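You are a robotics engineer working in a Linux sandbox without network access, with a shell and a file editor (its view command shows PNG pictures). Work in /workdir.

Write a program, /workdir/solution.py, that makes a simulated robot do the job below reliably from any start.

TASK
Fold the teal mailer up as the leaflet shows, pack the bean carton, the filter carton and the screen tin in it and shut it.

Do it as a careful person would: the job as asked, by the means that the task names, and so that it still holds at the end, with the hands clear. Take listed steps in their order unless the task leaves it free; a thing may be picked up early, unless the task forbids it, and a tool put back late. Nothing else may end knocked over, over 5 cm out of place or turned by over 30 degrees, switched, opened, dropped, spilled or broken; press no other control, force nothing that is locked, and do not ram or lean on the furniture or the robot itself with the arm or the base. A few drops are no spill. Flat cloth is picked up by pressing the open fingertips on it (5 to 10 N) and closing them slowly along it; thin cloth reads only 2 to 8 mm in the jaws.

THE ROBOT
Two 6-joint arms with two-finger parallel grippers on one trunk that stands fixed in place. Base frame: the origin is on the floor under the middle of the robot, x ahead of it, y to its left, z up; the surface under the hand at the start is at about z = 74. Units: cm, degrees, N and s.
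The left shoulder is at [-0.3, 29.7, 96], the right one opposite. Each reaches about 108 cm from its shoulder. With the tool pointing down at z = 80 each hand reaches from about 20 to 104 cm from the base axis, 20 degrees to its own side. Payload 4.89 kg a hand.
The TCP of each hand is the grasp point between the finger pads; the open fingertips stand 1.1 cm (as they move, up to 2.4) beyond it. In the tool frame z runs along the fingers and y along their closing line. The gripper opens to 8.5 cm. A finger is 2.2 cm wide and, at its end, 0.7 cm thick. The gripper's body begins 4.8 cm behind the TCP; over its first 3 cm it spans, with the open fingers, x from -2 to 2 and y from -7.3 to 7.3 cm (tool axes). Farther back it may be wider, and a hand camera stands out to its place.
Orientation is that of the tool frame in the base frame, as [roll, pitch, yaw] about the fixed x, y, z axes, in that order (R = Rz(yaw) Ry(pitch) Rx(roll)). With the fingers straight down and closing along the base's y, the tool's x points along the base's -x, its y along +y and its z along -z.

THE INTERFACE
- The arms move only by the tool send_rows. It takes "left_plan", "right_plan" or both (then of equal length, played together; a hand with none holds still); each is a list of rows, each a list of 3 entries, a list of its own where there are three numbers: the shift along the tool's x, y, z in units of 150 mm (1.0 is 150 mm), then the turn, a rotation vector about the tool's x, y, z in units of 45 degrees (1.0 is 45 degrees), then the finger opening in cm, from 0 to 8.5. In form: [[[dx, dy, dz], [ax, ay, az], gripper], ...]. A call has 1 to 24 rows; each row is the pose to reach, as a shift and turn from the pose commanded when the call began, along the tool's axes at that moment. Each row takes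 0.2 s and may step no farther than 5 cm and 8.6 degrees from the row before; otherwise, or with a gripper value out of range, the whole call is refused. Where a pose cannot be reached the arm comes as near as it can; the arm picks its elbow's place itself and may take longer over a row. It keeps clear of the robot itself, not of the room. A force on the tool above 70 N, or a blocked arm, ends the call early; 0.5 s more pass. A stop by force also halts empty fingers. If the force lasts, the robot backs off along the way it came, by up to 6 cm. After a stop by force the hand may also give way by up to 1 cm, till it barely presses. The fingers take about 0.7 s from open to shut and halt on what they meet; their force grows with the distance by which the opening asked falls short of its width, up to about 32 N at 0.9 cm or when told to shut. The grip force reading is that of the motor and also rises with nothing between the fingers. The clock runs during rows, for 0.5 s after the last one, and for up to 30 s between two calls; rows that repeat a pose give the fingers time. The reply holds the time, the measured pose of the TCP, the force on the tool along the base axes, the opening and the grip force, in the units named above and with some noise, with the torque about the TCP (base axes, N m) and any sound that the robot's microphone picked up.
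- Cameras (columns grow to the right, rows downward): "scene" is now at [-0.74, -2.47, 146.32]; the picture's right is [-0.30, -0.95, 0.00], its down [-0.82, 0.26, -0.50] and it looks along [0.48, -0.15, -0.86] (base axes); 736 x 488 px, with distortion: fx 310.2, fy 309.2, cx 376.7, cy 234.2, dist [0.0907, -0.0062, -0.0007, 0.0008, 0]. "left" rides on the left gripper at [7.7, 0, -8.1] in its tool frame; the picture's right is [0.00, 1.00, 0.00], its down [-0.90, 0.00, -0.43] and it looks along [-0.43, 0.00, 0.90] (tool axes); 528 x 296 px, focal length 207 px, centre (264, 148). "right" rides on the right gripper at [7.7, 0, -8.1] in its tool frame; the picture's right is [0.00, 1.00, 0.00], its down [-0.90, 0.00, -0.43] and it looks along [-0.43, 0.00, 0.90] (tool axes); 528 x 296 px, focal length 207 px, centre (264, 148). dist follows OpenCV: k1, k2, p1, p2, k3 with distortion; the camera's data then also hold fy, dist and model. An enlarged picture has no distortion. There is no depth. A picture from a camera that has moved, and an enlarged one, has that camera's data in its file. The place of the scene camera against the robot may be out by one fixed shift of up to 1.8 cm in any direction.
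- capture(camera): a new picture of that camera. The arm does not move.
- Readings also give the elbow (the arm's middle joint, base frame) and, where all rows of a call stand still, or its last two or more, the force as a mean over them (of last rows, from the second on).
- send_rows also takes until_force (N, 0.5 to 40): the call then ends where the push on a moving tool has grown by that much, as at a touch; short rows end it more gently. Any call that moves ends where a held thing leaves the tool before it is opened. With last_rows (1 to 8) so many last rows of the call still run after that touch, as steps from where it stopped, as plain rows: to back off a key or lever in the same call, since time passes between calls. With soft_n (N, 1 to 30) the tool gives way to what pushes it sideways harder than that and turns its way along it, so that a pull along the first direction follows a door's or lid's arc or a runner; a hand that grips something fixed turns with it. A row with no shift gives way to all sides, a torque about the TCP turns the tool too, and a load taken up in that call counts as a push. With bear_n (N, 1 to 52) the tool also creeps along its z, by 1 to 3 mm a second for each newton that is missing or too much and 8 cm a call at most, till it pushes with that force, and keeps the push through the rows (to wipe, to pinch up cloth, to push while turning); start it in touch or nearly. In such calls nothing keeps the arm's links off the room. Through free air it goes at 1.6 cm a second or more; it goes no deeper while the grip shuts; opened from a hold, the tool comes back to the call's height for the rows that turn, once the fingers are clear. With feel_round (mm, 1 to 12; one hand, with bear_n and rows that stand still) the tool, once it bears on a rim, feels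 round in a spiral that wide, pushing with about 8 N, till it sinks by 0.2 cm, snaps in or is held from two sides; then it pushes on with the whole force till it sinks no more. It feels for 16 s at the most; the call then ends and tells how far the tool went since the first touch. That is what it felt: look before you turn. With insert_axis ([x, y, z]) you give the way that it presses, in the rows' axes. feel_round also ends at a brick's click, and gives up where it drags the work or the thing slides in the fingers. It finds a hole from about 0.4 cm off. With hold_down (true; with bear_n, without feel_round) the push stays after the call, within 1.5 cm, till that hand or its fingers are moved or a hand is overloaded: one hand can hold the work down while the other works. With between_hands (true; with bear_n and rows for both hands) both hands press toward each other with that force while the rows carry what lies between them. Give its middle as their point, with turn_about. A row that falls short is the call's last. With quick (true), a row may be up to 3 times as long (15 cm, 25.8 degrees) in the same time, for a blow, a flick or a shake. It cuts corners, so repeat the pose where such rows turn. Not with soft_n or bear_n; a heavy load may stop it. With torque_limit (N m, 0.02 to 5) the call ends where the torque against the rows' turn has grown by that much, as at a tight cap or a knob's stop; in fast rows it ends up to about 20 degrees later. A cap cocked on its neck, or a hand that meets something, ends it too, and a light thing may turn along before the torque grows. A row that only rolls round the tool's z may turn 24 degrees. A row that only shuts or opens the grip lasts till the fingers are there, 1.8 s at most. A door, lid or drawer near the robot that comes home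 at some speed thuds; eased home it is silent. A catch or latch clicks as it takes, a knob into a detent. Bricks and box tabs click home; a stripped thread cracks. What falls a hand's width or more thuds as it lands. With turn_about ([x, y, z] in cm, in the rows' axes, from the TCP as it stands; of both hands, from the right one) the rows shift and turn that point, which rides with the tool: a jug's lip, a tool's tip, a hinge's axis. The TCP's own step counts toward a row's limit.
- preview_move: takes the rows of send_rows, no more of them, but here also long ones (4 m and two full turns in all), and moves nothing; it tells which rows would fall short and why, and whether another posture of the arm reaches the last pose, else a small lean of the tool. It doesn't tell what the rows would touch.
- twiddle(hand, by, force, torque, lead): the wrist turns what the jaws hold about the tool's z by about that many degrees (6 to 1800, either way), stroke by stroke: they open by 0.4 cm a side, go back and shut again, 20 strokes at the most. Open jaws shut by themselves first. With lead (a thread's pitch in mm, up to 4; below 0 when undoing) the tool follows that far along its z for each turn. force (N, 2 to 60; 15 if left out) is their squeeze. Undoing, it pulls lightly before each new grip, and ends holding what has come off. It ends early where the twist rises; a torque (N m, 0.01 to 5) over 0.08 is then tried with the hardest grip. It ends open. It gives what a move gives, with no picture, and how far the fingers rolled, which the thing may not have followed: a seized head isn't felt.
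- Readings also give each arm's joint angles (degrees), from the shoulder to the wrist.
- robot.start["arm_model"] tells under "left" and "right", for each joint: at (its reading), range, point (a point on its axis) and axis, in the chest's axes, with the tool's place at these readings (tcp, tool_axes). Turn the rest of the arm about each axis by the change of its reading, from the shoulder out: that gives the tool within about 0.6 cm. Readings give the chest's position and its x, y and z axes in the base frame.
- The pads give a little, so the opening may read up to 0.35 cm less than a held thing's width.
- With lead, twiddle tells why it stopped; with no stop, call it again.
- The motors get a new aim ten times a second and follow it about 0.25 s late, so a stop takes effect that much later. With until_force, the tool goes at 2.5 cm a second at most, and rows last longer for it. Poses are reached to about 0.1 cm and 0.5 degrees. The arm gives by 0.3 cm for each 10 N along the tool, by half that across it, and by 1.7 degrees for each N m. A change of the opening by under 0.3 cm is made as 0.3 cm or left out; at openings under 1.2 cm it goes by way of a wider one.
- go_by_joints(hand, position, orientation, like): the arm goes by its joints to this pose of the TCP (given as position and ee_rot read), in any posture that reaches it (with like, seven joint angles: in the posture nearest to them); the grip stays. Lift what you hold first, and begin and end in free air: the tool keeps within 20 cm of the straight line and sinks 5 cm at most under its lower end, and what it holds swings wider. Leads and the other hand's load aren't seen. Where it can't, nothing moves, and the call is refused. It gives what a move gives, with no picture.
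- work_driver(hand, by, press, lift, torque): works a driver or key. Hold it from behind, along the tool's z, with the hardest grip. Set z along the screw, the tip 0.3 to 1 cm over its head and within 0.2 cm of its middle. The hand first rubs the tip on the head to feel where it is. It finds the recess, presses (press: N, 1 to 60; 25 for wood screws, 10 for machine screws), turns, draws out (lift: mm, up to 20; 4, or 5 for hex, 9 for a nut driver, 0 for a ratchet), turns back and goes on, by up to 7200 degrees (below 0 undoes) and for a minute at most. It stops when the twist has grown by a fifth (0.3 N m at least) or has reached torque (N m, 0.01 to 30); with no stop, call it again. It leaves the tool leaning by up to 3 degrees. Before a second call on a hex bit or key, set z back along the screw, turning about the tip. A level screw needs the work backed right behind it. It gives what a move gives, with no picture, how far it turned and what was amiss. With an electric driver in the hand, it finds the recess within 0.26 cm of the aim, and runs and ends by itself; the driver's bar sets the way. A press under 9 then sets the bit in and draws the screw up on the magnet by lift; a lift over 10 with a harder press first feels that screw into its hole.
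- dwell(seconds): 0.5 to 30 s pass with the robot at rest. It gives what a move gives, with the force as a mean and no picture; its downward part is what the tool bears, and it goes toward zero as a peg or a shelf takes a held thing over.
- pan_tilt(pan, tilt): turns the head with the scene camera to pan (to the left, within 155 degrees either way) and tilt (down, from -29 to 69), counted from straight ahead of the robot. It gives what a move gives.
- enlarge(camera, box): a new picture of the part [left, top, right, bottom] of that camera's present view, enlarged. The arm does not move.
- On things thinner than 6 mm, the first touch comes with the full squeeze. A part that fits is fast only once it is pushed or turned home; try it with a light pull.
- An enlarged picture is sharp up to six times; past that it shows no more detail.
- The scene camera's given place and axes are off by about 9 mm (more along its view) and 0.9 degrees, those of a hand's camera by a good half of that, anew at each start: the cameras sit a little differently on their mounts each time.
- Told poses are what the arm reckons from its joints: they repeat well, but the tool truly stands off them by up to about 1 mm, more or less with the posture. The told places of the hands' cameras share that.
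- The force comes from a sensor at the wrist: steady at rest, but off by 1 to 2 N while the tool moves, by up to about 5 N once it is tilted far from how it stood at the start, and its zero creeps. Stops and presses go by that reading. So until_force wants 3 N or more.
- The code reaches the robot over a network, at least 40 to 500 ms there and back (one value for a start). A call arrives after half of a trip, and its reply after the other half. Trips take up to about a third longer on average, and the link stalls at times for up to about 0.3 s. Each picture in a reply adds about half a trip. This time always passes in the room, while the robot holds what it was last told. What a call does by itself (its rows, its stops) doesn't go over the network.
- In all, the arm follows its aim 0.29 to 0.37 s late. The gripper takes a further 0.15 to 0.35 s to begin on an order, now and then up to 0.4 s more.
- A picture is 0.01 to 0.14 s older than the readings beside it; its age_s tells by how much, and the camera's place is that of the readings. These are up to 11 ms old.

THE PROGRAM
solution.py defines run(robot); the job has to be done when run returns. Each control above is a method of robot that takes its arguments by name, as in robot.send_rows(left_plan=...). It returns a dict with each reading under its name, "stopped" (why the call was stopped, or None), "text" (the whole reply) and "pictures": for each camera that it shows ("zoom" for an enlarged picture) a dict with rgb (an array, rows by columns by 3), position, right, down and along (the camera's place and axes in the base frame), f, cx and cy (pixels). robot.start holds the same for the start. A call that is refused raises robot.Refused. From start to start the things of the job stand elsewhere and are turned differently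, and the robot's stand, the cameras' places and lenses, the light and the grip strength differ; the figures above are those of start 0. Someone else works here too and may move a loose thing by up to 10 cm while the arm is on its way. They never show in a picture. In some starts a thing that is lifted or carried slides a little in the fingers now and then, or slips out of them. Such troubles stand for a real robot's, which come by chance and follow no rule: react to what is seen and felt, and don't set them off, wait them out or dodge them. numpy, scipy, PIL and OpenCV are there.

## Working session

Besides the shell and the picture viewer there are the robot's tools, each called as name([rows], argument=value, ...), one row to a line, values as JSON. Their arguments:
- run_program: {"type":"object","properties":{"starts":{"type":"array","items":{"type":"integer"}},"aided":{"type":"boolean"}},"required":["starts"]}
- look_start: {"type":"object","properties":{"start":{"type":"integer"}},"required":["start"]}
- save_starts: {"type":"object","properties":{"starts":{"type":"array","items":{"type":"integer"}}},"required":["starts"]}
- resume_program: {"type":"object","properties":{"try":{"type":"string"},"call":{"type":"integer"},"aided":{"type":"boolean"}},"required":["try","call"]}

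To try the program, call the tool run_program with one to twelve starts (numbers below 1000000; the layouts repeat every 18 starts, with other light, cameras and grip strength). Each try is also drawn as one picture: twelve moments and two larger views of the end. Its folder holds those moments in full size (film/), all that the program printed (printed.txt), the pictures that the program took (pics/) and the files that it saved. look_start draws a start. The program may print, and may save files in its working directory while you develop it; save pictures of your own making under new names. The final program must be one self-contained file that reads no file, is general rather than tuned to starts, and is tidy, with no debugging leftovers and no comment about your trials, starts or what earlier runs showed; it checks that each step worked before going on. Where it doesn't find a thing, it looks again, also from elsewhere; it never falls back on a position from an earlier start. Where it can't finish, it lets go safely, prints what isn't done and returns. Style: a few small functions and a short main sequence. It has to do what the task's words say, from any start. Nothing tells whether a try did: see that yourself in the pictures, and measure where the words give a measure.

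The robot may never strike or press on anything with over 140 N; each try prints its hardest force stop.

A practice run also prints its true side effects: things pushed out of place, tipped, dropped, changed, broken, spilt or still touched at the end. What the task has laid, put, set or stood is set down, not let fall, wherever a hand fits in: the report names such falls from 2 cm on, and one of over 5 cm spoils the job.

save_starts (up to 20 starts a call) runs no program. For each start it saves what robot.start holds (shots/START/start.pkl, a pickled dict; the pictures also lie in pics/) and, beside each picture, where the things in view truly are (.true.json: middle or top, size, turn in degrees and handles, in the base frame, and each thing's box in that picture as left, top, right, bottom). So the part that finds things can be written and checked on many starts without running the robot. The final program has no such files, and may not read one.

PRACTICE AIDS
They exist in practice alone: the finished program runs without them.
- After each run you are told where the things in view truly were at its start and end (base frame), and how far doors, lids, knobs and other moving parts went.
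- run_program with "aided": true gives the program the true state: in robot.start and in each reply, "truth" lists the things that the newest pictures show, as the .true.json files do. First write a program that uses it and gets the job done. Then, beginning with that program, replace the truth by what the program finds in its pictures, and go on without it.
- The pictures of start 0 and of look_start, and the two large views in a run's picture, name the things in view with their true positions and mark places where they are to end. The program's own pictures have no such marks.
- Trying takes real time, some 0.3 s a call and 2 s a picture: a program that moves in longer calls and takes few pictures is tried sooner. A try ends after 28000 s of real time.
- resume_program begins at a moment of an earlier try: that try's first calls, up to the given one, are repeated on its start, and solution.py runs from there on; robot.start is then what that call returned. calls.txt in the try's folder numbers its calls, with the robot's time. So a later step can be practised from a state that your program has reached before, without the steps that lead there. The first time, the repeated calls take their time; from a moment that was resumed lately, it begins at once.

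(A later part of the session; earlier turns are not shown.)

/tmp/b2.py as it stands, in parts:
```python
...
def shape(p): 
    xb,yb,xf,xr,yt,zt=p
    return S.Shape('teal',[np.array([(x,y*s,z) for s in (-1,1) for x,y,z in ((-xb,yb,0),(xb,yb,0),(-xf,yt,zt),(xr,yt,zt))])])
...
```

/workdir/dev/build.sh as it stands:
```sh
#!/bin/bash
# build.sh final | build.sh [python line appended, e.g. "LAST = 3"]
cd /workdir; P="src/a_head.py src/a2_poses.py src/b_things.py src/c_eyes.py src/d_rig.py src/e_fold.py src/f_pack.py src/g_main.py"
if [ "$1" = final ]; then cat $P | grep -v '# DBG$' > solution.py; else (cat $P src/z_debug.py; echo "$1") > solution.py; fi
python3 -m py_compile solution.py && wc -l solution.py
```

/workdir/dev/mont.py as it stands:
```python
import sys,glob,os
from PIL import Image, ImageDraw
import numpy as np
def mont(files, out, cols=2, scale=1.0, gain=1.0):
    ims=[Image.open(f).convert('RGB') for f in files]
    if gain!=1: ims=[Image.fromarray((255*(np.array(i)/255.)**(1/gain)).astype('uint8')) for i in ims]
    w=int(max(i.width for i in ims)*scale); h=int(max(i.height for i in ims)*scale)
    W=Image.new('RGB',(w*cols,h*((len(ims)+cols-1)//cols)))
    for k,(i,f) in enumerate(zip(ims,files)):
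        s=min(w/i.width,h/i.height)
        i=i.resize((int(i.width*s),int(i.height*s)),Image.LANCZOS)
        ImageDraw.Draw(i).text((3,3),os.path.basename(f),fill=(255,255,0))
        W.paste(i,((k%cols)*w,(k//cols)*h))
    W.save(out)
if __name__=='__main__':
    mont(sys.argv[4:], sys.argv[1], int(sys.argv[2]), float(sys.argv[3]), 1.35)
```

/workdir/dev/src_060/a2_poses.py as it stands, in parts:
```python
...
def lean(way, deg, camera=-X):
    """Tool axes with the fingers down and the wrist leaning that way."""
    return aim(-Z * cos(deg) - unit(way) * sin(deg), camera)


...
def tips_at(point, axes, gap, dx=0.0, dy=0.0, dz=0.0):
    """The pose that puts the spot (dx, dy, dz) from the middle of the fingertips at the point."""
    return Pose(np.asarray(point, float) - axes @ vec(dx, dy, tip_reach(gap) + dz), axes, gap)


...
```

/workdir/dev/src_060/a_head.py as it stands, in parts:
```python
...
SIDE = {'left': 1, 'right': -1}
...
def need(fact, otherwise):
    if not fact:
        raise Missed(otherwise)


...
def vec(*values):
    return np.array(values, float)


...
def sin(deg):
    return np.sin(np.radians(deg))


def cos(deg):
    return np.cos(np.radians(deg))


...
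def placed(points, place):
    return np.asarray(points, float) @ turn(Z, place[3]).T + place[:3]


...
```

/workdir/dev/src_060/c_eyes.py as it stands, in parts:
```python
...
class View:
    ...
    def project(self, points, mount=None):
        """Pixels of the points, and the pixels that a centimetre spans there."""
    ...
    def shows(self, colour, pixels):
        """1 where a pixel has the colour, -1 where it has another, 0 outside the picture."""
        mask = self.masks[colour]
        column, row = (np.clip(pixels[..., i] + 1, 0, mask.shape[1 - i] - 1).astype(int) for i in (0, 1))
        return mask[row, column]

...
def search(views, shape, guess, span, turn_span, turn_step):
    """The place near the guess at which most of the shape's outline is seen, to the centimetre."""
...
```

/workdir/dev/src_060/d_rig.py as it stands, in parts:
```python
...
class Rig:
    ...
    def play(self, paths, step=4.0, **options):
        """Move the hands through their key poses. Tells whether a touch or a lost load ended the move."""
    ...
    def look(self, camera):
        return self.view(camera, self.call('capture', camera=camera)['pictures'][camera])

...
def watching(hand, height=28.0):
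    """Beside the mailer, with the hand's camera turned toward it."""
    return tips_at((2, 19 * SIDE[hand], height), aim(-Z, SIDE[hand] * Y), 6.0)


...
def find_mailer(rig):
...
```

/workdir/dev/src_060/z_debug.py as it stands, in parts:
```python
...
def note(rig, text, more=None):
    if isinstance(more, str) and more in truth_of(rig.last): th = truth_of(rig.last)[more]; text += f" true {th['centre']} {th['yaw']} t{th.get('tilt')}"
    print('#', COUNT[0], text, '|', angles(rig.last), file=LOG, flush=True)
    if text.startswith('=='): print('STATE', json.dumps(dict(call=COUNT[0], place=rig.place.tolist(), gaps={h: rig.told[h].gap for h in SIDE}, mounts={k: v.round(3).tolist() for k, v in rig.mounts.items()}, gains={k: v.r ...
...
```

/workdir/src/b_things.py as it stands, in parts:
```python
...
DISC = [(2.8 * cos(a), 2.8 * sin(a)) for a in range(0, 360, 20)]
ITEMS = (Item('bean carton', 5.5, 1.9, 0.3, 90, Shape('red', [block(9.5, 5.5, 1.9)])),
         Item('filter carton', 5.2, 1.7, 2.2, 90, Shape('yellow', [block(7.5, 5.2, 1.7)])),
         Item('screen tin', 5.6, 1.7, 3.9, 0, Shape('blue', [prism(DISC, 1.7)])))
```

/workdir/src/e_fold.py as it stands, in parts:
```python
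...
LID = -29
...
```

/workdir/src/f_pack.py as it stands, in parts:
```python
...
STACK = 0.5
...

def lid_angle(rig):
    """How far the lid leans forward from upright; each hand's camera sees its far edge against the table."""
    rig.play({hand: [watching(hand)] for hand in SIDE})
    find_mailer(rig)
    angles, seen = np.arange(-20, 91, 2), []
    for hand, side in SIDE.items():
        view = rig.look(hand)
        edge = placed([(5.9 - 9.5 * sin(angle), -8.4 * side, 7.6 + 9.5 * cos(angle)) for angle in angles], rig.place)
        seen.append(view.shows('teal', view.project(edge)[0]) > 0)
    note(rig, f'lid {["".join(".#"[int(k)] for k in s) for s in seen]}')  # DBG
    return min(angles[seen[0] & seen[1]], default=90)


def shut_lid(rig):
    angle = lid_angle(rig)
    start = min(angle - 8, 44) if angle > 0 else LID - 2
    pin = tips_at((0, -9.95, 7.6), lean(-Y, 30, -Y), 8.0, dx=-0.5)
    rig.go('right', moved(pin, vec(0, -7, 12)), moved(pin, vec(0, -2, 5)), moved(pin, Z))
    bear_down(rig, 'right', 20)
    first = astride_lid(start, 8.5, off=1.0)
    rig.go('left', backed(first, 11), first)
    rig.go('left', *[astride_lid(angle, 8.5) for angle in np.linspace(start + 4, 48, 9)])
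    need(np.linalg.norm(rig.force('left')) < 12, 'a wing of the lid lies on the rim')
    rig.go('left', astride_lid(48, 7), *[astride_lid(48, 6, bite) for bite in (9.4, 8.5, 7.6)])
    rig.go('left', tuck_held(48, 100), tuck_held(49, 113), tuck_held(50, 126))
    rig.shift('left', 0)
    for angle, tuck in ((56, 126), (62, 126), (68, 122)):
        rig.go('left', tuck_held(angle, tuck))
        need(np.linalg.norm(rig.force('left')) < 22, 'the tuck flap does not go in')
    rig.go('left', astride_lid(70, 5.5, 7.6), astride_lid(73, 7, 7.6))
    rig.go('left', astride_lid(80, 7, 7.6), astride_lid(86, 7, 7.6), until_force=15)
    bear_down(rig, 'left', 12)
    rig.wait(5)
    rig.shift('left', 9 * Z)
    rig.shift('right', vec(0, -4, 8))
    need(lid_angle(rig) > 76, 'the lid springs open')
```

View /tmp/m.png

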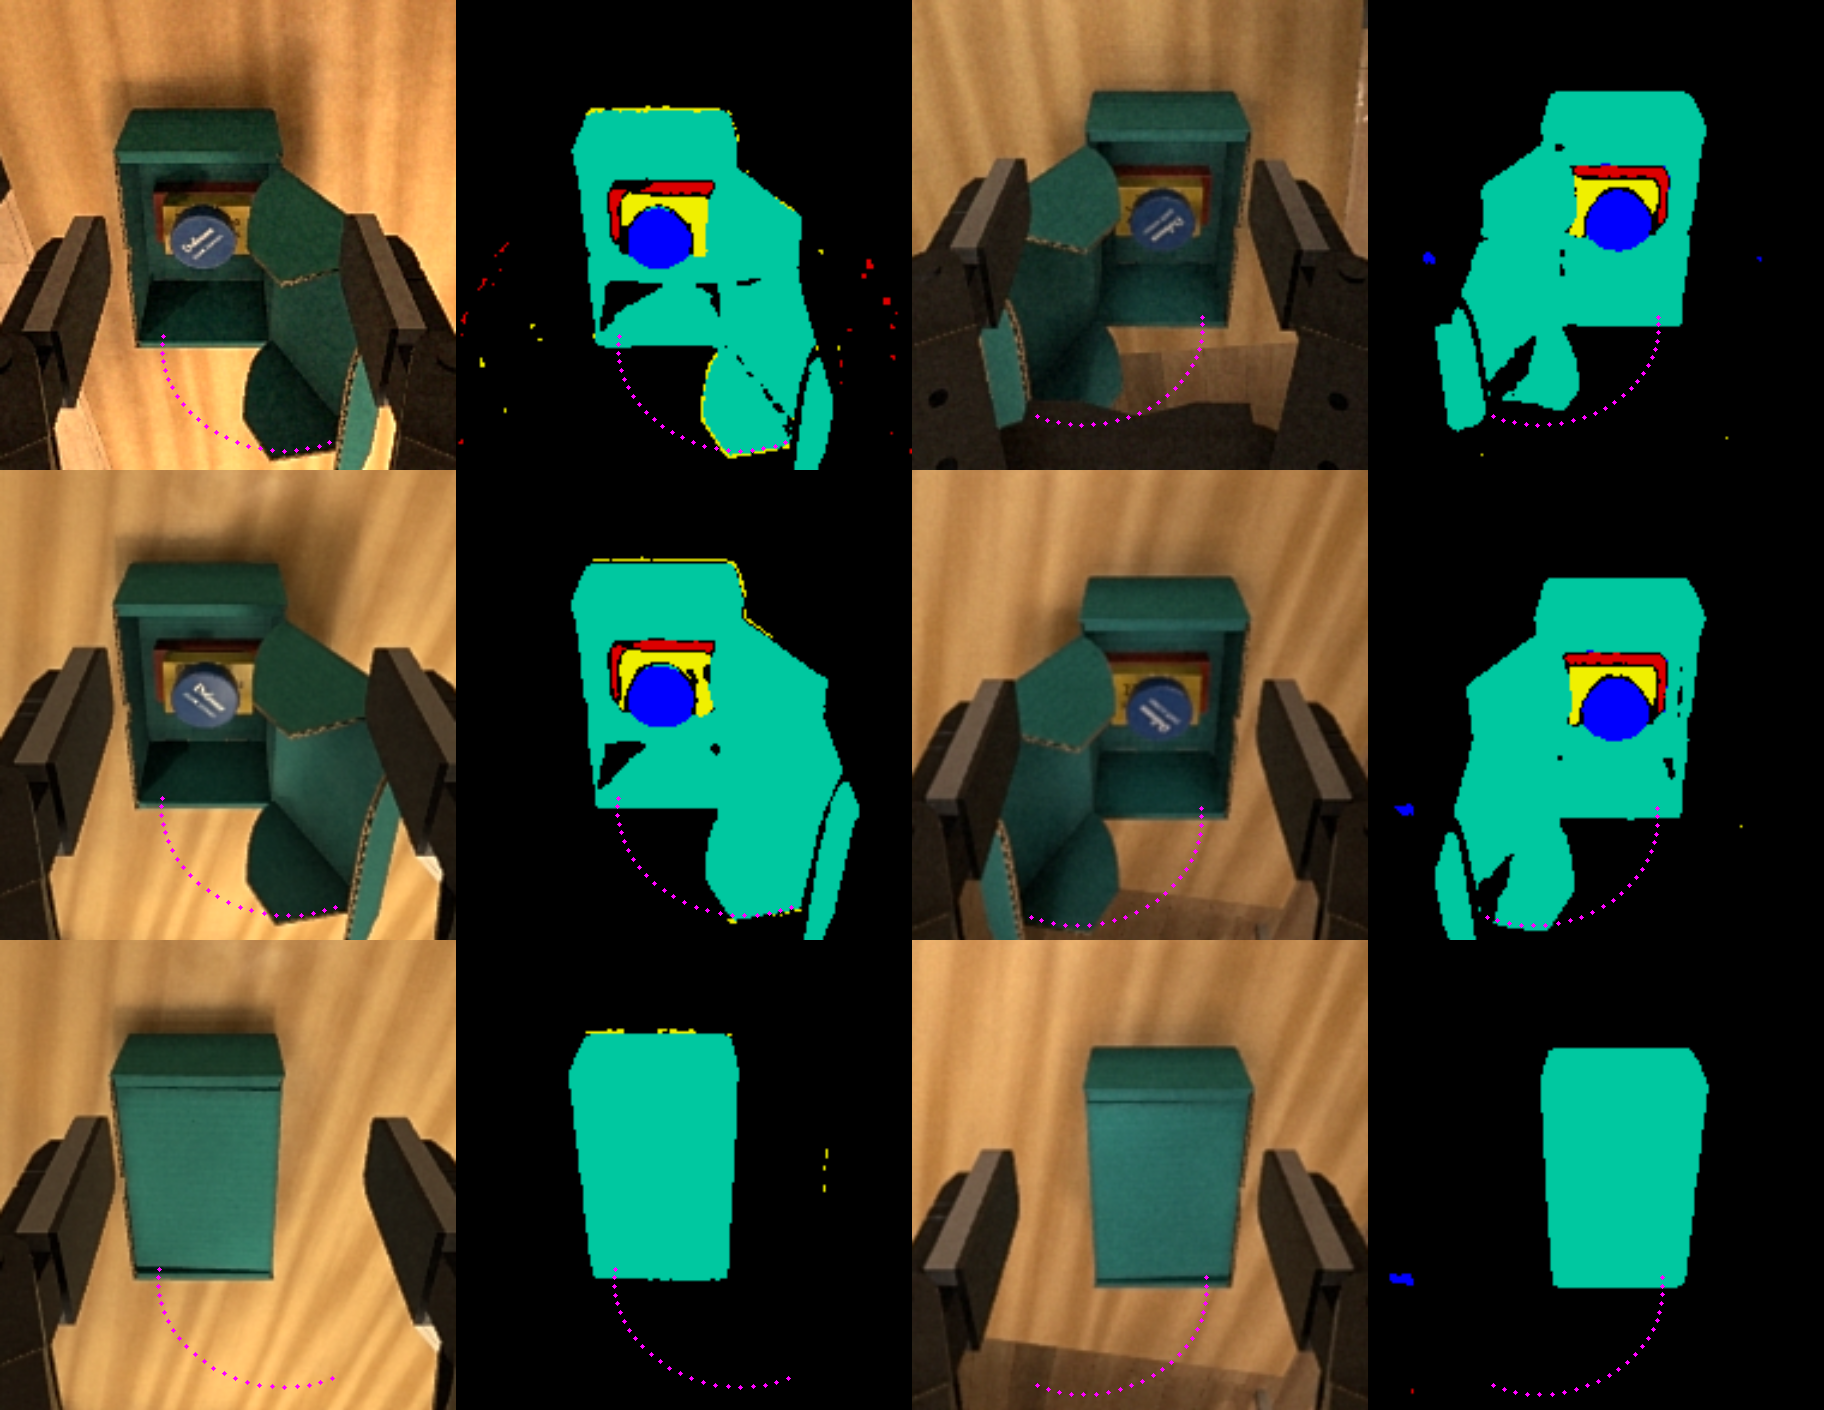

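```bash
cd /workdir; python - <<'EOF'
p='src/f_pack.py'; s=open(p).read()
a=s.index('def lid_angle(rig):'); b=s.index('def shut_lid(rig):')
s=s[:a]+'''def lid_angle(rig):
    """How far the lid leans forward from upright; each hand's camera sees its far edge against the room."""
    rig.play({hand: [watching(hand)] for hand in SIDE})
    find_mailer(rig)
    rig.play({hand: [tips_at((2, 16 * side, 30), lean(side * Y, 25, side * Y), 8.5)] for hand, side in SIDE.items()})
    angles = np.arange(-20, 91, 2)
    stack_top = placed([(STACK + x, y, 5.6) for x, y in DISC] * vec(0.6, 0.6, 1), rig.place)
    for hand, side in SIDE.items():
        view = rig.look(hand)
        edge = placed(vec(5.9, -8.4 * side, 7.6) + 9.5 * np.column_stack([-sin(angles), 0 * angles, cos(angles)]), rig.place)
        tin_shows = view.shows(ITEMS[-1].shape.colour, view.project(stack_top)[0]).sum() > 0
        angles = angles[(view.shows('teal', view.project(edge)[0]) > 0) & (angles < (76 if tin_shows else 91))]
        note(rig, f'lid {hand} {angles} tin {view.shows(ITEMS[-1].shape.colour, view.project(stack_top)[0]).sum()}')  # DBG
    need(len(angles), 'the lid is not in sight')
    return angles[0]


'''+s[b:]
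open(p,'w').write(s)
EOF
dev/build.sh ""
```

```text
1127 solution.py
```

run_program(starts=[204,12], aided=true)

```text
start 204: the program ran to its end; ended at 694 s after 360 calls; force stops 0; side effects: none; picture: runs/067_start204/film.png
truly, at the start (base frame, cm): teal mailer middle [45.7, 12.1, 74.1], turned -103.0 degrees; bean carton middle [38.2, -25.0, 74.9], turned -144.0 degrees; teal mailer inside top [46.1, 12.0, 74.3], turned -103.0 degrees; filter carton middle [56.9, -13.8, 74.8], turned -25.0 degrees; screen tin middle [51.8, -31.6, 74.8], turned 41.0 degrees; brew glass middle [60.1, -43.5, 79.0], turned -90.0 degrees; teal mailer left lid wing middle [66.6, 19.2, 74.1], turned to 0.0 degrees (shut 90.0, open 0.0); water tank middle [60.1, -52.7, 79.6], turned -90.0 degrees; teal mailer left back ear middle [57.5, 21.9, 74.1], turned to 0.0 degrees (shut 90.0, open 0.0); teal mailer lid middle [64.2, 8.0, 74.1], turned to -0.0 degrees (shut 90.0, open 0.0); teal mailer back wall middle [55.0, 10.0, 74.1], turned to -0.0 degrees (shut 90.0, open 0.0); glass rack middle [60.1, -48.1, 75.7], turned -90.0 degrees; coffee flask middle [50.1, -43.6, 77.9], turned -90.0 degrees; teal mailer tuck flap middle [73.0, 6.0, 74.1], turned to -0.0 degrees (shut 90.0, open 0.0); teal mailer left outer wall middle [48.6, 25.3, 74.1], turned to -0.0 degrees (shut 90.0, open 0.0); teal mailer left wall top middle [49.5, 29.2, 74.1], turned to 0.0 degrees (shut 90.0, open 0.0)
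truly, at the end (base frame, cm): teal mailer middle [45.0, 12.6, 74.1], turned -95.0 degrees; teal mailer right wall top middle [44.1, 3.1, 81.5], turned to 81.7 degrees (shut 90.0, open 0.0); teal mailer left wall top middle [45.9, 22.1, 81.5], turned to 81.7 degrees (shut 90.0, open 0.0); teal mailer right lid wing middle [44.3, 4.3, 78.5], turned to 98.2 degrees (shut 90.0, open 0.0); teal mailer left lid wing middle [45.9, 20.8, 78.5], turned to 98.0 degrees (shut 90.0, open 0.0); teal mailer right outer wall middle [44.1, 2.8, 77.8], turned to 89.7 degrees (shut 90.0, open 0.0); teal mailer right inner wall middle [44.1, 3.5, 78.0], turned to 97.7 degrees (shut 90.0, open 0.0); teal mailer left outer wall middle [45.9, 22.4, 77.8], turned to 89.7 degrees (shut 90.0, open 0.0); teal mailer left inner wall middle [45.9, 21.7, 78.0], turned to 97.7 degrees (shut 90.0, open 0.0); teal mailer right front ear middle [40.8, 3.4, 77.7], turned to 89.5 degrees (shut 90.0, open 0.0); teal mailer lid middle [45.0, 12.6, 81.2], turned to 91.3 degrees (shut 90.0, open 0.0); teal mailer back wall middle [50.8, 12.0, 77.8], turned to 91.0 degrees (shut 90.0, open 0.0); teal mailer front wall middle [39.1, 13.1, 77.8], turned to 89.3 degrees (shut 90.0, open 0.0); teal mailer tuck flap middle [39.4, 13.1, 77.7], turned to 88.4 degrees (shut 90.0, open 0.0)
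truly, parts that move: teal mailer left lid wing turns from 90 (shut) to 0 (open) degrees: 0 at the start, -0.1 to 165.3 on the way, 98 at the end; teal mailer left back ear turns from 90 (shut) to 0 (open) degrees: 0 at the start, -27.9 to 135.8 on the way, 89.5 at the end; teal mailer lid turns from 90 (shut) to 0 (open) degrees: -0 at the start, -64.3 to 91.3 on the way, 91.3 at the end; teal mailer back wall turns from 90 (shut) to 0 (open) degrees: -0 at the start, -0 to 147.1 on the way, 91 at the end; teal mailer tuck flap turns from 90 (shut) to 0 (open) degrees: -0 at the start, -0.2 to 120 on the way, 88.4 at the end; teal mailer left outer wall turns from 90 (shut) to 0 (open) degrees: -0 at the start, -0 to 90.3 on the way, 89.7 at the end; teal mailer left wall top turns from 90 (shut) to 0 (open) degrees: 0 at the start, 0 to 99.7 on the way, 81.7 at the end; teal mailer left inner wall turns from 90 (shut) to 0 (open) degrees: 0 at the start, 0 to 102.9 on the way, 97.7 at the end
the front wall did not come up: trying again

start 12: the program ran to its end; ended at 679 s after 340 calls; force stops 0; side effects: none; picture: runs/067_start12/film.png
truly, at the start (base frame, cm): teal mailer middle [52.1, 4.2, 74.1], turned -87.0 degrees; bean carton middle [39.0, -19.2, 74.9], turned -98.0 degrees; teal mailer inside top [52.5, 4.2, 74.3], turned -87.0 degrees; filter carton middle [69.1, -28.7, 74.8], turned -165.0 degrees; screen tin middle [54.0, -29.8, 74.8], turned -68.0 degrees; brew glass middle [65.1, -38.5, 79.0], turned -90.0 degrees; teal mailer back wall middle [61.6, 4.7, 74.1], turned to -0.0 degrees (shut 90.0, open 0.0); coffee flask middle [55.1, -38.6, 77.9], turned -90.0 degrees; water tank middle [65.1, -47.7, 79.6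], turned -90.0 degrees; teal mailer left back ear middle [60.8, 16.8, 74.1], turned to 0.0 degrees (shut 90.0, open 0.0); teal mailer lid middle [71.0, 5.3, 74.1], turned to -0.0 degrees (shut 90.0, open 0.0); teal mailer left lid wing middle [70.3, 16.7, 74.1], turned to 0.0 degrees (shut 90.0, open 0.0); glass rack middle [65.1, -43.1, 75.7], turned -90.0 degrees; teal mailer left outer wall middle [51.3, 17.6, 74.1], turned to -0.0 degrees (shut 90.0, open 0.0); teal mailer right back ear middle [62.2, -7.4, 74.1], turned to 0.0 degrees (shut 90.0, open 0.0); teal mailer right lid wing middle [71.7, -6.1, 74.1], turned to 0.0 degrees (shut 90.0, open 0.0)
truly, at the end (base frame, cm): teal mailer right wall top middle [52.4, -5.0, 81.5], turned to 81.1 degrees (shut 90.0, open 0.0); teal mailer left wall top middle [50.1, 13.9, 81.5], turned to 81.7 degrees (shut 90.0, open 0.0); teal mailer left lid wing middle [50.3, 12.9, 78.5], turned to 93.5 degrees (shut 90.0, open 0.0); teal mailer right lid wing middle [52.4, -3.9, 78.5], turned to 96.3 degrees (shut 90.0, open 0.0); teal mailer right outer wall middle [52.4, -5.3, 77.8], turned to 89.7 degrees (shut 90.0, open 0.0); teal mailer left outer wall middle [50.0, 14.2, 77.8], turned to 89.7 degrees (shut 90.0, open 0.0); teal mailer right inner wall middle [52.3, -4.6, 78.0], turned to 98.3 degrees (shut 90.0, open 0.0); teal mailer left inner wall middle [50.1, 13.5, 78.0], turned to 97.7 degrees (shut 90.0, open 0.0); teal mailer lid middle [51.2, 4.5, 81.2], turned to 91.2 degrees (shut 90.0, open 0.0); teal mailer back wall middle [57.0, 5.2, 77.8], turned to 91.0 degrees (shut 90.0, open 0.0); teal mailer front wall middle [45.3, 3.7, 77.8], turned to 89.3 degrees (shut 90.0, open 0.0); teal mailer tuck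 flap middle [45.6, 3.8, 77.7], turned to 88.4 degrees (shut 90.0, open 0.0); brew glass middle [65.1, -38.5, 79.0], turned -90.0 degrees; coffee flask middle [55.1, -38.6, 77.9], turned -90.0 degrees; flask funnel middle [45.1, -38.6, 74.8], turned -90.0 degrees; glass rack middle [65.1, -43.1, 75.7], turned -90.0 degrees
truly, parts that move: teal mailer back wall turns from 90 (shut) to 0 (open) degrees: -0 at the start, -0 to 147.4 on the way, 91 at the end; teal mailer left back ear turns from 90 (shut) to 0 (open) degrees: 0 at the start, -28.3 to 136 on the way, 89.5 at the end; teal mailer lid turns from 90 (shut) to 0 (open) degrees: -0 at the start, -64.1 to 91.3 on the way, 91.2 at the end; teal mailer left lid wing turns from 90 (shut) to 0 (open) degrees: 0 at the start, -0.4 to 163 on the way, 93.5 at the end; teal mailer left outer wall turns from 90 (shut) to 0 (open) degrees: -0 at the start, -0 to 90.3 on the way, 89.7 at the end; teal mailer right back ear turns from 90 (shut) to 0 (open) degrees: 0 at the start, -28.3 to 131 on the way, 89.5 at the end; teal mailer right lid wing turns from 90 (shut) to 0 (open) degrees: 0 at the start, -0.2 to 163.3 on the way, 96.3 at the end; teal mailer right wall top turns from 90 (shut) to 0 (open) degrees: 0 at the start, 0 to 99.1 on the way, 81.1 at the end
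```

```bash
cd /workdir; for r in 067_start204 067_start12; do grep -E '^# .*lid (left|right)' runs/$r/log.txt | cut -c1-220; done; grep -n -m3 'MISSED' runs/067_start204/log.txt; awk '/== fold_front/{n++} n==1' runs/067_start204/log.txt | grep -v STATE | cut -c1-190 | head -50; P=runs/067_start204/pics; python dev/mont.py /tmp/m.png 2 1.2 $(ls $P/*.png | tail -7 | head -2) $(ls $P/*.png | tail -2)
```

```text
# 331 lid left [-20 -18 -14  -8  -6   0   2   4   6] tin 18 | liw=98 llw=98 low=90 lwt=81 l=-32 rbe=90 riw=98 rlw=98 row=90 rwt=82 tf=69 @[45.0, 12.5, 74.1] -5 t0
# 332 lid right [-20 -18 -14  -8  -6   0   2   4   6] tin 18 | liw=98 llw=98 low=90 lwt=81 l=-32 rbe=90 riw=98 rlw=98 row=90 rwt=82 tf=69 @[45.0, 12.5, 74.1] -5 t0
# 359 lid left [86 88 90] tin -18 | lbe=90 liw=98 llw=98 low=90 lwt=82 rbe=90 rfe=90 riw=98 rlw=98 row=90 rwt=82 @[45.0, 12.6, 74.1] -5 t0
# 360 lid right [86 88 90] tin -18 | lbe=90 liw=98 llw=98 low=90 lwt=82 rbe=90 rfe=90 riw=98 rlw=98 row=90 rwt=82 @[45.0, 12.6, 74.1] -5 t0
# 311 lid left [-18 -16 -14  -8  -6  -4  -2   0   2   4   6] tin 18 | liw=98 llw=94 low=90 lwt=82 l=-32 rbe=90 riw=98 rlw=96 row=90 rwt=81 tf=69 @[51.3, 4.4, 74.1] 7 t0
# 312 lid right [-18 -16 -14  -8  -6  -4  -2   0   2   4   6] tin 18 | liw=98 llw=94 low=90 lwt=82 l=-32 rbe=90 riw=98 rlw=96 row=90 rwt=81 tf=69 @[51.3, 4.4, 74.1] 7 t0
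# 339 lid left [86 88 90] tin -18 | lbe=90 liw=98 llw=94 low=90 lwt=82 rbe=90 rfe=90 riw=98 rlw=96 row=90 rwt=81 @[51.2, 4.5, 74.1] 7 t0
# 340 lid right [86 88 90] tin -18 | lbe=90 liw=98 llw=94 low=90 lwt=82 rbe=90 rfe=90 riw=98 rlw=96 row=90 rwt=81 @[51.2, 4.5, 74.1] 7 t0
33:# 25 MISSED the front wall did not come up |  @[45.5, 12.1, 74.1] -12 t0
# 8 == fold_front () |  @[45.7, 12.1, 74.1] -13 t0
9 t23 come_over:451 l [12.7   6.94 15.44] F[-0.7  0.9 -2.1] g8.51 r [  2.05 -18.99  28.07] F[ 0.3  0.8 -0.6] g6.05  |  @[45.7, 12.1, 74.1] -13 t0
10 t23 find_mailer:442 enlarge scene  |  @[45.7, 12.1, 74.1] -13 t0
11 t23 find_mailer:442 capture left  |  @[45.7, 12.1, 74.1] -13 t0
12 t23 find_mailer:442 capture right  |  @[45.7, 12.1, 74.1] -13 t0
# 12 mailer [ 45.74  12.12  74.   -12.5 ] seen 499 each [(array([ 0.  , -0.01,  0.02]), 187), (array([0.07, 0.04, 0.  ]), 161), (array([-0.1 , -0.05,  0.03]), 161)] |  @[45.7, 12.1, 74.1] -1
13 t28 pin_floor:498 l [1.5  3.1  2.05] F[ 0.1 -0.1 -2.1] g8.51  |  @[45.7, 12.1, 74.1] -13 t0
14 t29 pin_floor:499 l [1.56 3.12 0.89] F[ 0.7  0.2 -0.1] g8.51 TOUCH |  @[45.7, 12.1, 74.1] -13 t0
15 t32 pin_floor:500 l [1.43 3.1  0.8 ] F[12.2  1.1 28.3] g8.56  |  @[45.6, 12.1, 74.1] -13 t0
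16 t36 get_under:533 r [-15.31  -5.21   0.69] F[-0.9  0.6  0.7] g4.99  |  @[45.6, 12.1, 74.1] -13 t0
17 t38 down_to_table:511 r [-15.29  -5.26   0.  ] F[ 1.1 -0.2  1.6] g5.04 TOUCH |  @[45.6, 12.1, 74.1] -13 t0
18 t39 down_to_table:512 r [-15.31  -5.27   0.  ] F[ 0.6 -0.7  0.9] g5.04  |  @[45.6, 12.1, 74.1] -12 t0
19 t40 lean_on:521 r [-14.56  -5.27   0.01] F[-1.1  0.3  0.3] g5.04 TOUCH |  @[45.6, 12.1, 74.1] -12 t0
20 t42 lean_on:522 r [-14.55  -5.27   0.  ] F[-6.8 -0.8  1.2] g4.99  |  @[45.6, 12.1, 74.1] -12 t0
21 t43 lean_on:525 r [-14.54  -5.27   0.01] F[-8.  -1.   1.2] g4.99  |  @[45.6, 12.1, 74.1] -12 t0
# 21 edge offset [-0.18 -0.06  0.  ] |  @[45.6, 12.1, 74.1] -12 t0
22 t45 get_under:545 r [-13.94  -5.25   2.17] F[-0.3  0.4  0.7] g5.04  |  @[45.6, 12.1, 74.1] -12 t0
23 t48 get_under:546 r [-13.84  -5.35   1.02] F[ 0.4 -0.1  1.1] g4.99  |  @[45.6, 12.1, 74.1] -12 t0
24 t50 fold_front:586 r [-7.12 -5.28  5.7 ] F[-0.8  0.2  0.5] g5.04  |  @[45.6, 12.1, 74.1] -12 t0
25 t52 crease:554 r [-2.07 -5.33  2.83] F[-0.2  0.7  0.5] g4.99  |  @[45.5, 12.1, 74.1] -12 t0
# 25 MISSED the front wall did not come up |  @[45.5, 12.1, 74.1] -12 t0
26 t53 let_go:412 l [1.35 3.08 0.78] F[ 9.6  0.3 28.9] g8.6  |  @[45.5, 12.1, 74.1] -12 t0
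27 t55 let_go:413 l [5.85 3.09 7.08] F[-0.3 -0.3 -2. ] g8.51  |  @[45.6, 12.1, 74.1] -12 t0
28 t56 let_go:412 r [-2.22 -5.31  3.26] F[0.  0.3 0.3] g7.0  |  @[45.6, 12.1, 74.1] -12 t0
29 t58 let_go:413 r [-5.25 -5.23 11.77] F[-0.5  0.4 -0.2] g7.04  |  @[45.6, 12.1, 74.1] -12 t0
30 t62 stand_clear:408 l [ 2.01 18.92 28.08] F[ 0.4 -0.2 -0.1] g6.05 r [  1.91 -18.95  28.09] F[-0.4 -0.4 -0.3] g6.01  |  @[45.6, 12.1, 74.1] -12 t0
```

View /tmp/m.png

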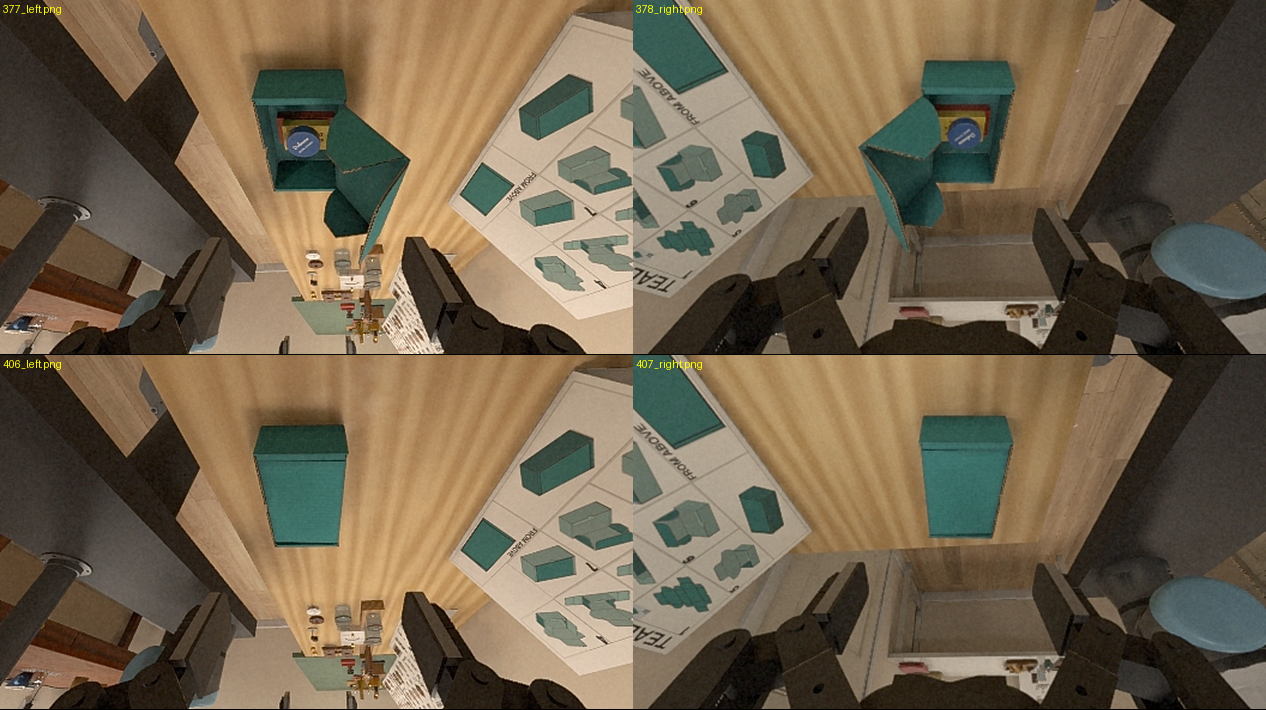

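```bash
cd /workdir; python - <<'EOF'
p='src/f_pack.py'; s=open(p).read()
s=s.replace("""    need(len(angles), 'the lid is not in sight')
    return angles[0]
""","""    return min(angles, default=LID)
""").replace("if angle > 0 else LID - 2","if angle > 8 else LID - 2")
s=s.replace('''    """How far the lid leans forward from upright; each hand's camera sees its far edge against the room."""''','''    """How far the lid leans forward from upright, by its far edge in each hand's camera. Unseen, it counts as open."""''')
open(p,'w').write(s)
EOF
grep -h MISSED runs/05[3-9]*/log.txt runs/06*/log.txt | sed 's/^# [0-9]* //; s/ |.*//' | sort | uniq -c
cat > /tmp/fw.py <<'EOF'
import glob,re
for f in sorted(glob.glob('/workdir/runs/05[3-9]*/log.txt')+glob.glob('/workdir/runs/06*/log.txt')):
    L=open(f).read().split('\n')
    for i,l in enumerate(L):
        if 'edge offset' in l and ' r [' in L[i-1]:
            g=lambda s: re.search(r' r (\[.*?\]) F(\[.*?\])',s).groups()
            a=lambda s: (re.search(r' fw=(-?\d+)',s) or [0,'0'])[1]
            pin=[x for x in L[i-12:i] if 'pin_floor' in x][-1]
            print(f.split('/')[3], g(L[i-1]), re.search(r'offset (\[.*?\])',l)[1], '->', g(L[i+1])[1], a(L[i+1]), a(L[i+2]), a(L[i+3]), re.search(r'F(\[.*?\])',pin)[1], 'MISS' if any('MISSED' in x for x in L[i:i+7]) else '')
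EOF
python /tmp/fw.py
```

```text
      3 MISSED the bean carton did not lie flat in the mailer
      2 MISSED the bean carton is not in sight
      1 MISSED the bean carton slipped out of the fingers
      2 MISSED the filter carton did not lie flat in the mailer
      2 MISSED the filter carton is not in sight
      2 MISSED the filter carton slipped out of the fingers
      1 MISSED the fingers missed the bean carton
      3 MISSED the fingers missed the screen tin
      2 MISSED the front wall did not come up
      2 MISSED the left tabs did not click home
      6 MISSED the right tabs did not click home
      5 MISSED the screen tin did not lie flat in the mailer
053_start15 ('[-14.56  -5.23  -0.01]', '[-8.3  1.3  0.3]') [-0.23  0.01 -0.02] -> [-6.9 -0.1 -2.8] 16 0 0 [ 8.4  3.1 31.9] MISS
053_start15 ('[-14.57  -5.23   0.  ]', '[-8.5 -1.6  0.7]') [-0.22 -0.03  0.  ] -> [-8.1 -1.5 -1.9] 15 14 90 [ 9.7  0.8 29.3] 
053_start16 ('[-14.59  -5.25  -0.02]', '[-6.9 -0.6  0. ]') [-0.21 -0.04 -0.04] -> [-7.2 -1.1 -2.7] 15 14 90 [10.9 -0.9 29. ] 
053_start17 ('[-14.69  -5.23  -0.04]', '[-9.8 -0.3  1.9]') [-0.32 -0.01 -0.04] -> [-10.1   0.1  -0.4] 16 14 90 [ 9.5  1.5 30.5] 
053_start42 ('[-14.48  -5.23   0.03]', '[-8.  -0.1  0.4]') [-0.14 -0.01  0.01] -> [-7.1  0.5 -2.6] 16 15 88 [ 9.7  1.6 31.8] 
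053_start44 ('[-14.45  -5.27  -0.09]', '[-8.3 -1.   0.5]') [-0.09 -0.05 -0.1 ] -> [-8.2 -0.3 -1.5] 16 15 89 [ 8.8 -0.5 31.6] 
053_start45 ('[-14.51  -5.25   0.05]', '[-8.7  0.1  0.9]') [-0.1  -0.03  0.04] -> [-9.2  2.1 -1.8] 16 14 88 [12.7  0.4 30.1] 
053_start46 ('[-14.49  -5.19   0.02]', '[-9.2 -0.6  1.5]') [-0.05  0.02  0.02] -> [-9.7 -0.8 -1.4] 16 14 88 [ 9.   2.7 31. ] 
053_start5 ('[-14.58  -5.2    0.02]', '[-11.    0.2   2.7]') [-0.17  0.    0.01] -> [-11.3  -0.5  -0.7] 16 13 89 [10.   1.5 29.3] 
059_start15 ('[-14.53  -5.27   0.02]', '[-10.1   1.3   0.4]') [-0.12 -0.05  0.02] -> [-8.7  1.3 -1.8] 16 15 89 [ 8.5  3.  32.9] 
059_start16 ('[-14.62  -5.22  -0.03]', '[-7.  -0.5  0.5]') [-0.23 -0.01 -0.05] -> [-7.7 -1.2 -2.4] 15 14 90 [12.9 -1.3 27. ] 
059_start17 ('[-14.66  -5.24  -0.01]', '[-10.5  -0.5   1.6]') [-0.31 -0.04 -0.02] -> [-8.1  0.2 -2.1] 16 14 89 [ 9.4  2.3 30.7] 
059_start45 ('[-14.54  -5.26  -0.03]', '[-9.3 -0.6  1.1]') [-0.15 -0.04 -0.03] -> [-8.6  0.  -2.1] 15 14 89 [12.   0.3 29.6] 
059_start60 ('[-14.62  -5.26   0.01]', '[-8.1 -1.4  0.6]') [-0.25 -0.05  0.  ] -> [-8.1 -0.3 -1.9] 16 15 90 [12.2  1.  27.2] 
059_start61 ('[-14.45  -5.26   0.05]', '[-7.5  0.1  1.3]') [-0.07 -0.03  0.04] -> [-9.  -0.1 -1.6] 16 14 88 [ 9.6  0.4 31.6] 
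060_start72 ('[-14.59  -5.23  -0.01]', '[-9.4  0.7  0.4]') [-0.26 -0.01 -0.01] -> [-8.3  0.7 -1.9] 17 16 90 [11.7  0.3 28. ] 
060_start73 ('[-14.61  -5.14  -0.01]', '[-10.   -2.1   3. ]') [-0.23  0.05  0.  ] -> [-7.3  0.1 -2.9] 16 14 90 [12.   0.3 27.7] 
060_start74 ('[-14.48  -5.23  -0.03]', '[-7.7  0.6  1.5]') [-0.09 -0.01 -0.05] -> [-8.6  1.9 -1.5] 16 14 89 [13.1  1.5 26.3] 
060_start75 ('[-14.56  -5.21   0.05]', '[-8.3 -0.6  1.9]') [-0.19  0.    0.05] -> [-8.6  0.1 -1.7] 16 14 89 [10.4  3.4 28.8] 
060_start76 ('[-14.51  -5.26  -0.01]', '[-10.4   0.8   0.6]') [-0.12 -0.03 -0.02] -> [-10.6  -0.3  -1.6] 16 15 90 [ 8.4  1.  31.7] 
060_start77 ('[-14.58  -5.16   0.03]', '[-8.4 -1.5  2.2]') [-0.19  0.04  0.  ] -> [-7.6  0.3 -2. ] 15 14 90 [12.9  4.  29.9] 
060_start80 ('[-14.49  -5.25  -0.05]', '[-10.   -0.6   1.9]') [-0.08 -0.05 -0.05] -> [-8.   1.1 -1.9] 16 15 89 [12.5  0.9 30. ] 
060_start82 ('[-14.54  -5.21   0.01]', '[-10.6  -0.6   2.9]') [-0.11  0.   -0.01] -> [-9.7  0.3 -1.6] 16 14 88 [11.1  2.9 27.9] 
060_start83 ('[-14.51  -5.16   0.08]', '[-10.   -1.2   2.7]') [-0.12 -0.01  0.07] -> [-8.3 -1.  -2.1] 15 14 89 [11.4 -0.6 29.6] 
060_start84 ('[-14.62  -5.17   0.01]', '[-8.1 -1.5  1.2]') [-0.24  0.02 -0.01] -> [-9.3 -0.5 -1.4] 16 15 89 [11.3  2.2 28.9] 
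060_start85 ('[-14.4   -5.28   0.03]', '[-9.9 -2.2  0.8]') [ 0.03 -0.07  0.02] -> [-9.6  1.3 -1.8] 16 15 88 [10.9  0.1 28.7] 
060_start86 ('[-14.51  -5.2    0.04]', '[-10.7  -1.5   2.4]') [-0.11 -0.02  0.05] -> [-9.7 -1.1 -1.6] 16 14 89 [11.   2.1 30.5] 
067_start12 ('[-14.51  -5.18  -0.02]', '[-7.4 -1.1  1.6]') [-0.15  0.02 -0.03] -> [-8.7 -1.2 -2.1] 16 14 89 [12.9  1.  26.7] 
067_start204 ('[-14.54  -5.27   0.01]', '[-8.  -1.   1.2]') [-0.18 -0.06  0.  ] -> [-0.3  0.4  0.7] 0 0 0 [12.2  1.1 28.3] MISS
067_start204 ('[-14.48  -5.25   0.  ]', '[-7.4 -0.5  1.2]') [-0.11 -0.03 -0.01] -> [-8.1 -0.4 -1.9] 16 14 88 [11.3  1.4 28.5] 
```

```bash
cd /workdir; S=$(grep -A1 '== shut_lid' runs/067_start12/log.txt | grep ^STATE | head -1 | cut -c7-); echo $S | cut -c1-60; dev/build.sh "FIRST=13; STATE=$S
_need=need; _inj=['a wing of the lid lies on the rim','the tuck flap does not go in','the lid springs open']
def need(f, m):
    if _inj and m==_inj[0]: _inj.pop(0); f=False
    _need(f,m)"
```

```text
{"call": 305, "place": [51.23370478298908, 4.413653987816102
1130 solution.py
```

resume_program(try="067_start12", call=305, aided=true)

```text
start 12: the program ran to its end; ended at 796 s after 112 calls; force stops 0; side effects: none; picture: runs/068_start12/film.png
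truly, at the start (base frame, cm): teal mailer middle [52.1, 4.2, 74.1], turned -87.0 degrees; bean carton middle [39.0, -19.2, 74.9], turned -98.0 degrees; teal mailer inside top [52.5, 4.2, 74.3], turned -87.0 degrees; filter carton middle [69.1, -28.7, 74.8], turned -165.0 degrees; screen tin middle [54.0, -29.8, 74.8], turned -68.0 degrees; brew glass middle [65.1, -38.5, 79.0], turned -90.0 degrees; teal mailer back wall middle [61.6, 4.7, 74.1], turned to -0.0 degrees (shut 90.0, open 0.0); coffee flask middle [55.1, -38.6, 77.9], turned -90.0 degrees; water tank middle [65.1, -47.7, 79.6], turned -90.0 degrees; teal mailer left back ear middle [60.8, 16.8, 74.1], turned to 0.0 degrees (shut 90.0, open 0.0); teal mailer lid middle [71.0, 5.3, 74.1], turned to -0.0 degrees (shut 90.0, open 0.0); teal mailer left lid wing middle [70.3, 16.7, 74.1], turned to 0.0 degrees (shut 90.0, open 0.0); glass rack middle [65.1, -43.1, 75.7], turned -90.0 degrees; teal mailer left outer wall middle [51.3, 17.6, 74.1], turned to -0.0 degrees (shut 90.0, open 0.0); teal mailer right back ear middle [62.2, -7.4, 74.1], turned to 0.0 degrees (shut 90.0, open 0.0); teal mailer right lid wing middle [71.7, -6.1, 74.1], turned to 0.0 degrees (shut 90.0, open 0.0)
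truly, at the end (base frame, cm): teal mailer middle [51.2, 4.6, 74.1], turned -83.0 degrees; teal mailer left wall top middle [50.0, 14.0, 81.5], turned to 81.9 degrees (shut 90.0, open 0.0); teal mailer right wall top middle [52.4, -4.9, 81.5], turned to 81.3 degrees (shut 90.0, open 0.0); teal mailer left lid wing middle [50.2, 13.1, 78.5], turned to 93.5 degrees (shut 90.0, open 0.0); teal mailer right lid wing middle [52.4, -3.7, 78.5], turned to 96.1 degrees (shut 90.0, open 0.0); teal mailer left outer wall middle [49.9, 14.3, 77.8], turned to 89.7 degrees (shut 90.0, open 0.0); teal mailer right outer wall middle [52.5, -5.2, 77.8], turned to 89.7 degrees (shut 90.0, open 0.0); teal mailer left inner wall middle [50.0, 13.6, 78.0], turned to 97.5 degrees (shut 90.0, open 0.0); teal mailer right inner wall middle [52.4, -4.5, 78.0], turned to 98.1 degrees (shut 90.0, open 0.0); teal mailer lid middle [51.2, 4.6, 81.2], turned to 91.3 degrees (shut 90.0, open 0.0); teal mailer back wall middle [57.0, 5.3, 77.8], turned to 91.0 degrees (shut 90.0, open 0.0); teal mailer front wall middle [45.3, 3.8, 77.8], turned to 89.3 degrees (shut 90.0, open 0.0); teal mailer tuck flap middle [45.6, 3.8, 77.7], turned to 88.4 degrees (shut 90.0, open 0.0); brew glass middle [65.1, -38.5, 79.0], turned -90.0 degrees; coffee flask middle [55.1, -38.6, 77.9], turned -90.0 degrees; flask funnel middle [45.1, -38.6, 74.8], turned -90.0 degrees
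truly, parts that move: teal mailer back wall turns from 90 (shut) to 0 (open) degrees: -0 at the start, -0 to 147.4 on the way, 91 at the end; teal mailer left back ear turns from 90 (shut) to 0 (open) degrees: 0 at the start, -28.3 to 136 on the way, 89.5 at the end; teal mailer lid turns from 90 (shut) to 0 (open) degrees: -0 at the start, -64.1 to 91.3 on the way, 91.3 at the end; teal mailer left lid wing turns from 90 (shut) to 0 (open) degrees: 0 at the start, -0.4 to 163 on the way, 93.5 at the end; teal mailer left outer wall turns from 90 (shut) to 0 (open) degrees: -0 at the start, -0 to 90.3 on the way, 89.7 at the end; teal mailer right back ear turns from 90 (shut) to 0 (open) degrees: 0 at the start, -28.3 to 131 on the way, 89.5 at the end; teal mailer right lid wing turns from 90 (shut) to 0 (open) degrees: 0 at the start, -0.2 to 163.3 on the way, 96.1 at the end; teal mailer right wall top turns from 90 (shut) to 0 (open) degrees: 0 at the start, 0 to 99.1 on the way, 81.3 at the end
a wing of the lid lies on the rim: trying again
the tuck flap does not go in: trying again
the lid springs open: trying again
```

```bash
cd /workdir; grep -E '^# .*(lid right|MISSED)' runs/068_start12/log.txt | cut -c1-230; dev/build.sh final; grep -c DBG solution.py; python -m pyflakes solution.py 2>/dev/null; md5sum solution.py; cp solution.py dev/final_v2.py
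```

```text
# 313 lid right [-20 -18 -16  -6  -4  -2   0   2   4   6] tin 18 | bw=91 liw=98 llw=94 low=90 lwt=82 l=-32 riw=98 rlw=96 row=90 rwt=81 tf=69 @[51.3, 4.4, 74.1] 7 t0
# 319 MISSED a wing of the lid lies on the rim | bw=91 fw=90 liw=98 llw=94 lwt=82 l=45 riw=98 rlw=96 row=90 rwt=81 tf=69 @[51.3, 4.4, 74.1] 7 t0
# 331 lid right [16 18 20 22 24 26 28 30 32 34 36 38 40 42 44 46 48 50 52 54 56 58 60 62 64 66 68 70 72 74 76 78 80 82 84 86 88 90] tin -18 | bw=91 fw=90 liw=98 llw=94 low=90 lwt=82 l=14 riw=98 rlw=96 row=90 rwt=81 tf=69 @[51.2, 4
# 342 MISSED the tuck flap does not go in | bw=91 fw=90 liw=98 llw=94 low=90 lwt=82 l=51 riw=98 rlw=96 row=90 rwt=81 tf=114 @[51.2, 4.5, 74.1] 7 t0
# 354 lid right [24 26 28 30 32 34 36 38 40 42 44 46 48 50 52 54 56 58 60 62 64 66 68 70 72 74 76 78 80 82 84 86 88 90] tin -18 | bw=91 fw=90 liw=98 llw=94 low=90 lwt=82 l=22 riw=98 rlw=96 row=90 rwt=81 tf=70 @[51.2, 4.5, 74.1] 7 
# 382 lid right [86 88 90] tin -18 | bw=91 fw=89 liw=98 llw=94 low=90 lwt=82 l=91 riw=98 rlw=96 row=90 rwt=81 tf=88 @[51.2, 4.6, 74.1] 7 t0
# 382 MISSED the lid springs open | bw=91 fw=89 liw=98 llw=94 low=90 lwt=82 l=91 riw=98 rlw=96 row=90 rwt=81 tf=88 @[51.2, 4.6, 74.1] 7 t0
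# 390 lid right [86 88 90] tin -18 | bw=91 fw=89 liw=98 llw=94 low=90 lwt=82 l=91 riw=98 rlw=96 row=90 rwt=81 tf=88 @[51.2, 4.6, 74.1] 7 t0
# 417 lid right [86 88 90] tin -18 | bw=91 fw=89 liw=98 llw=94 low=90 lwt=82 l=91 riw=98 rlw=96 row=90 rwt=81 tf=88 @[51.2, 4.6, 74.1] 7 t0
1072 solution.py
0
5bad5d1f3069c01fcb87365133d9558d  solution.py
```

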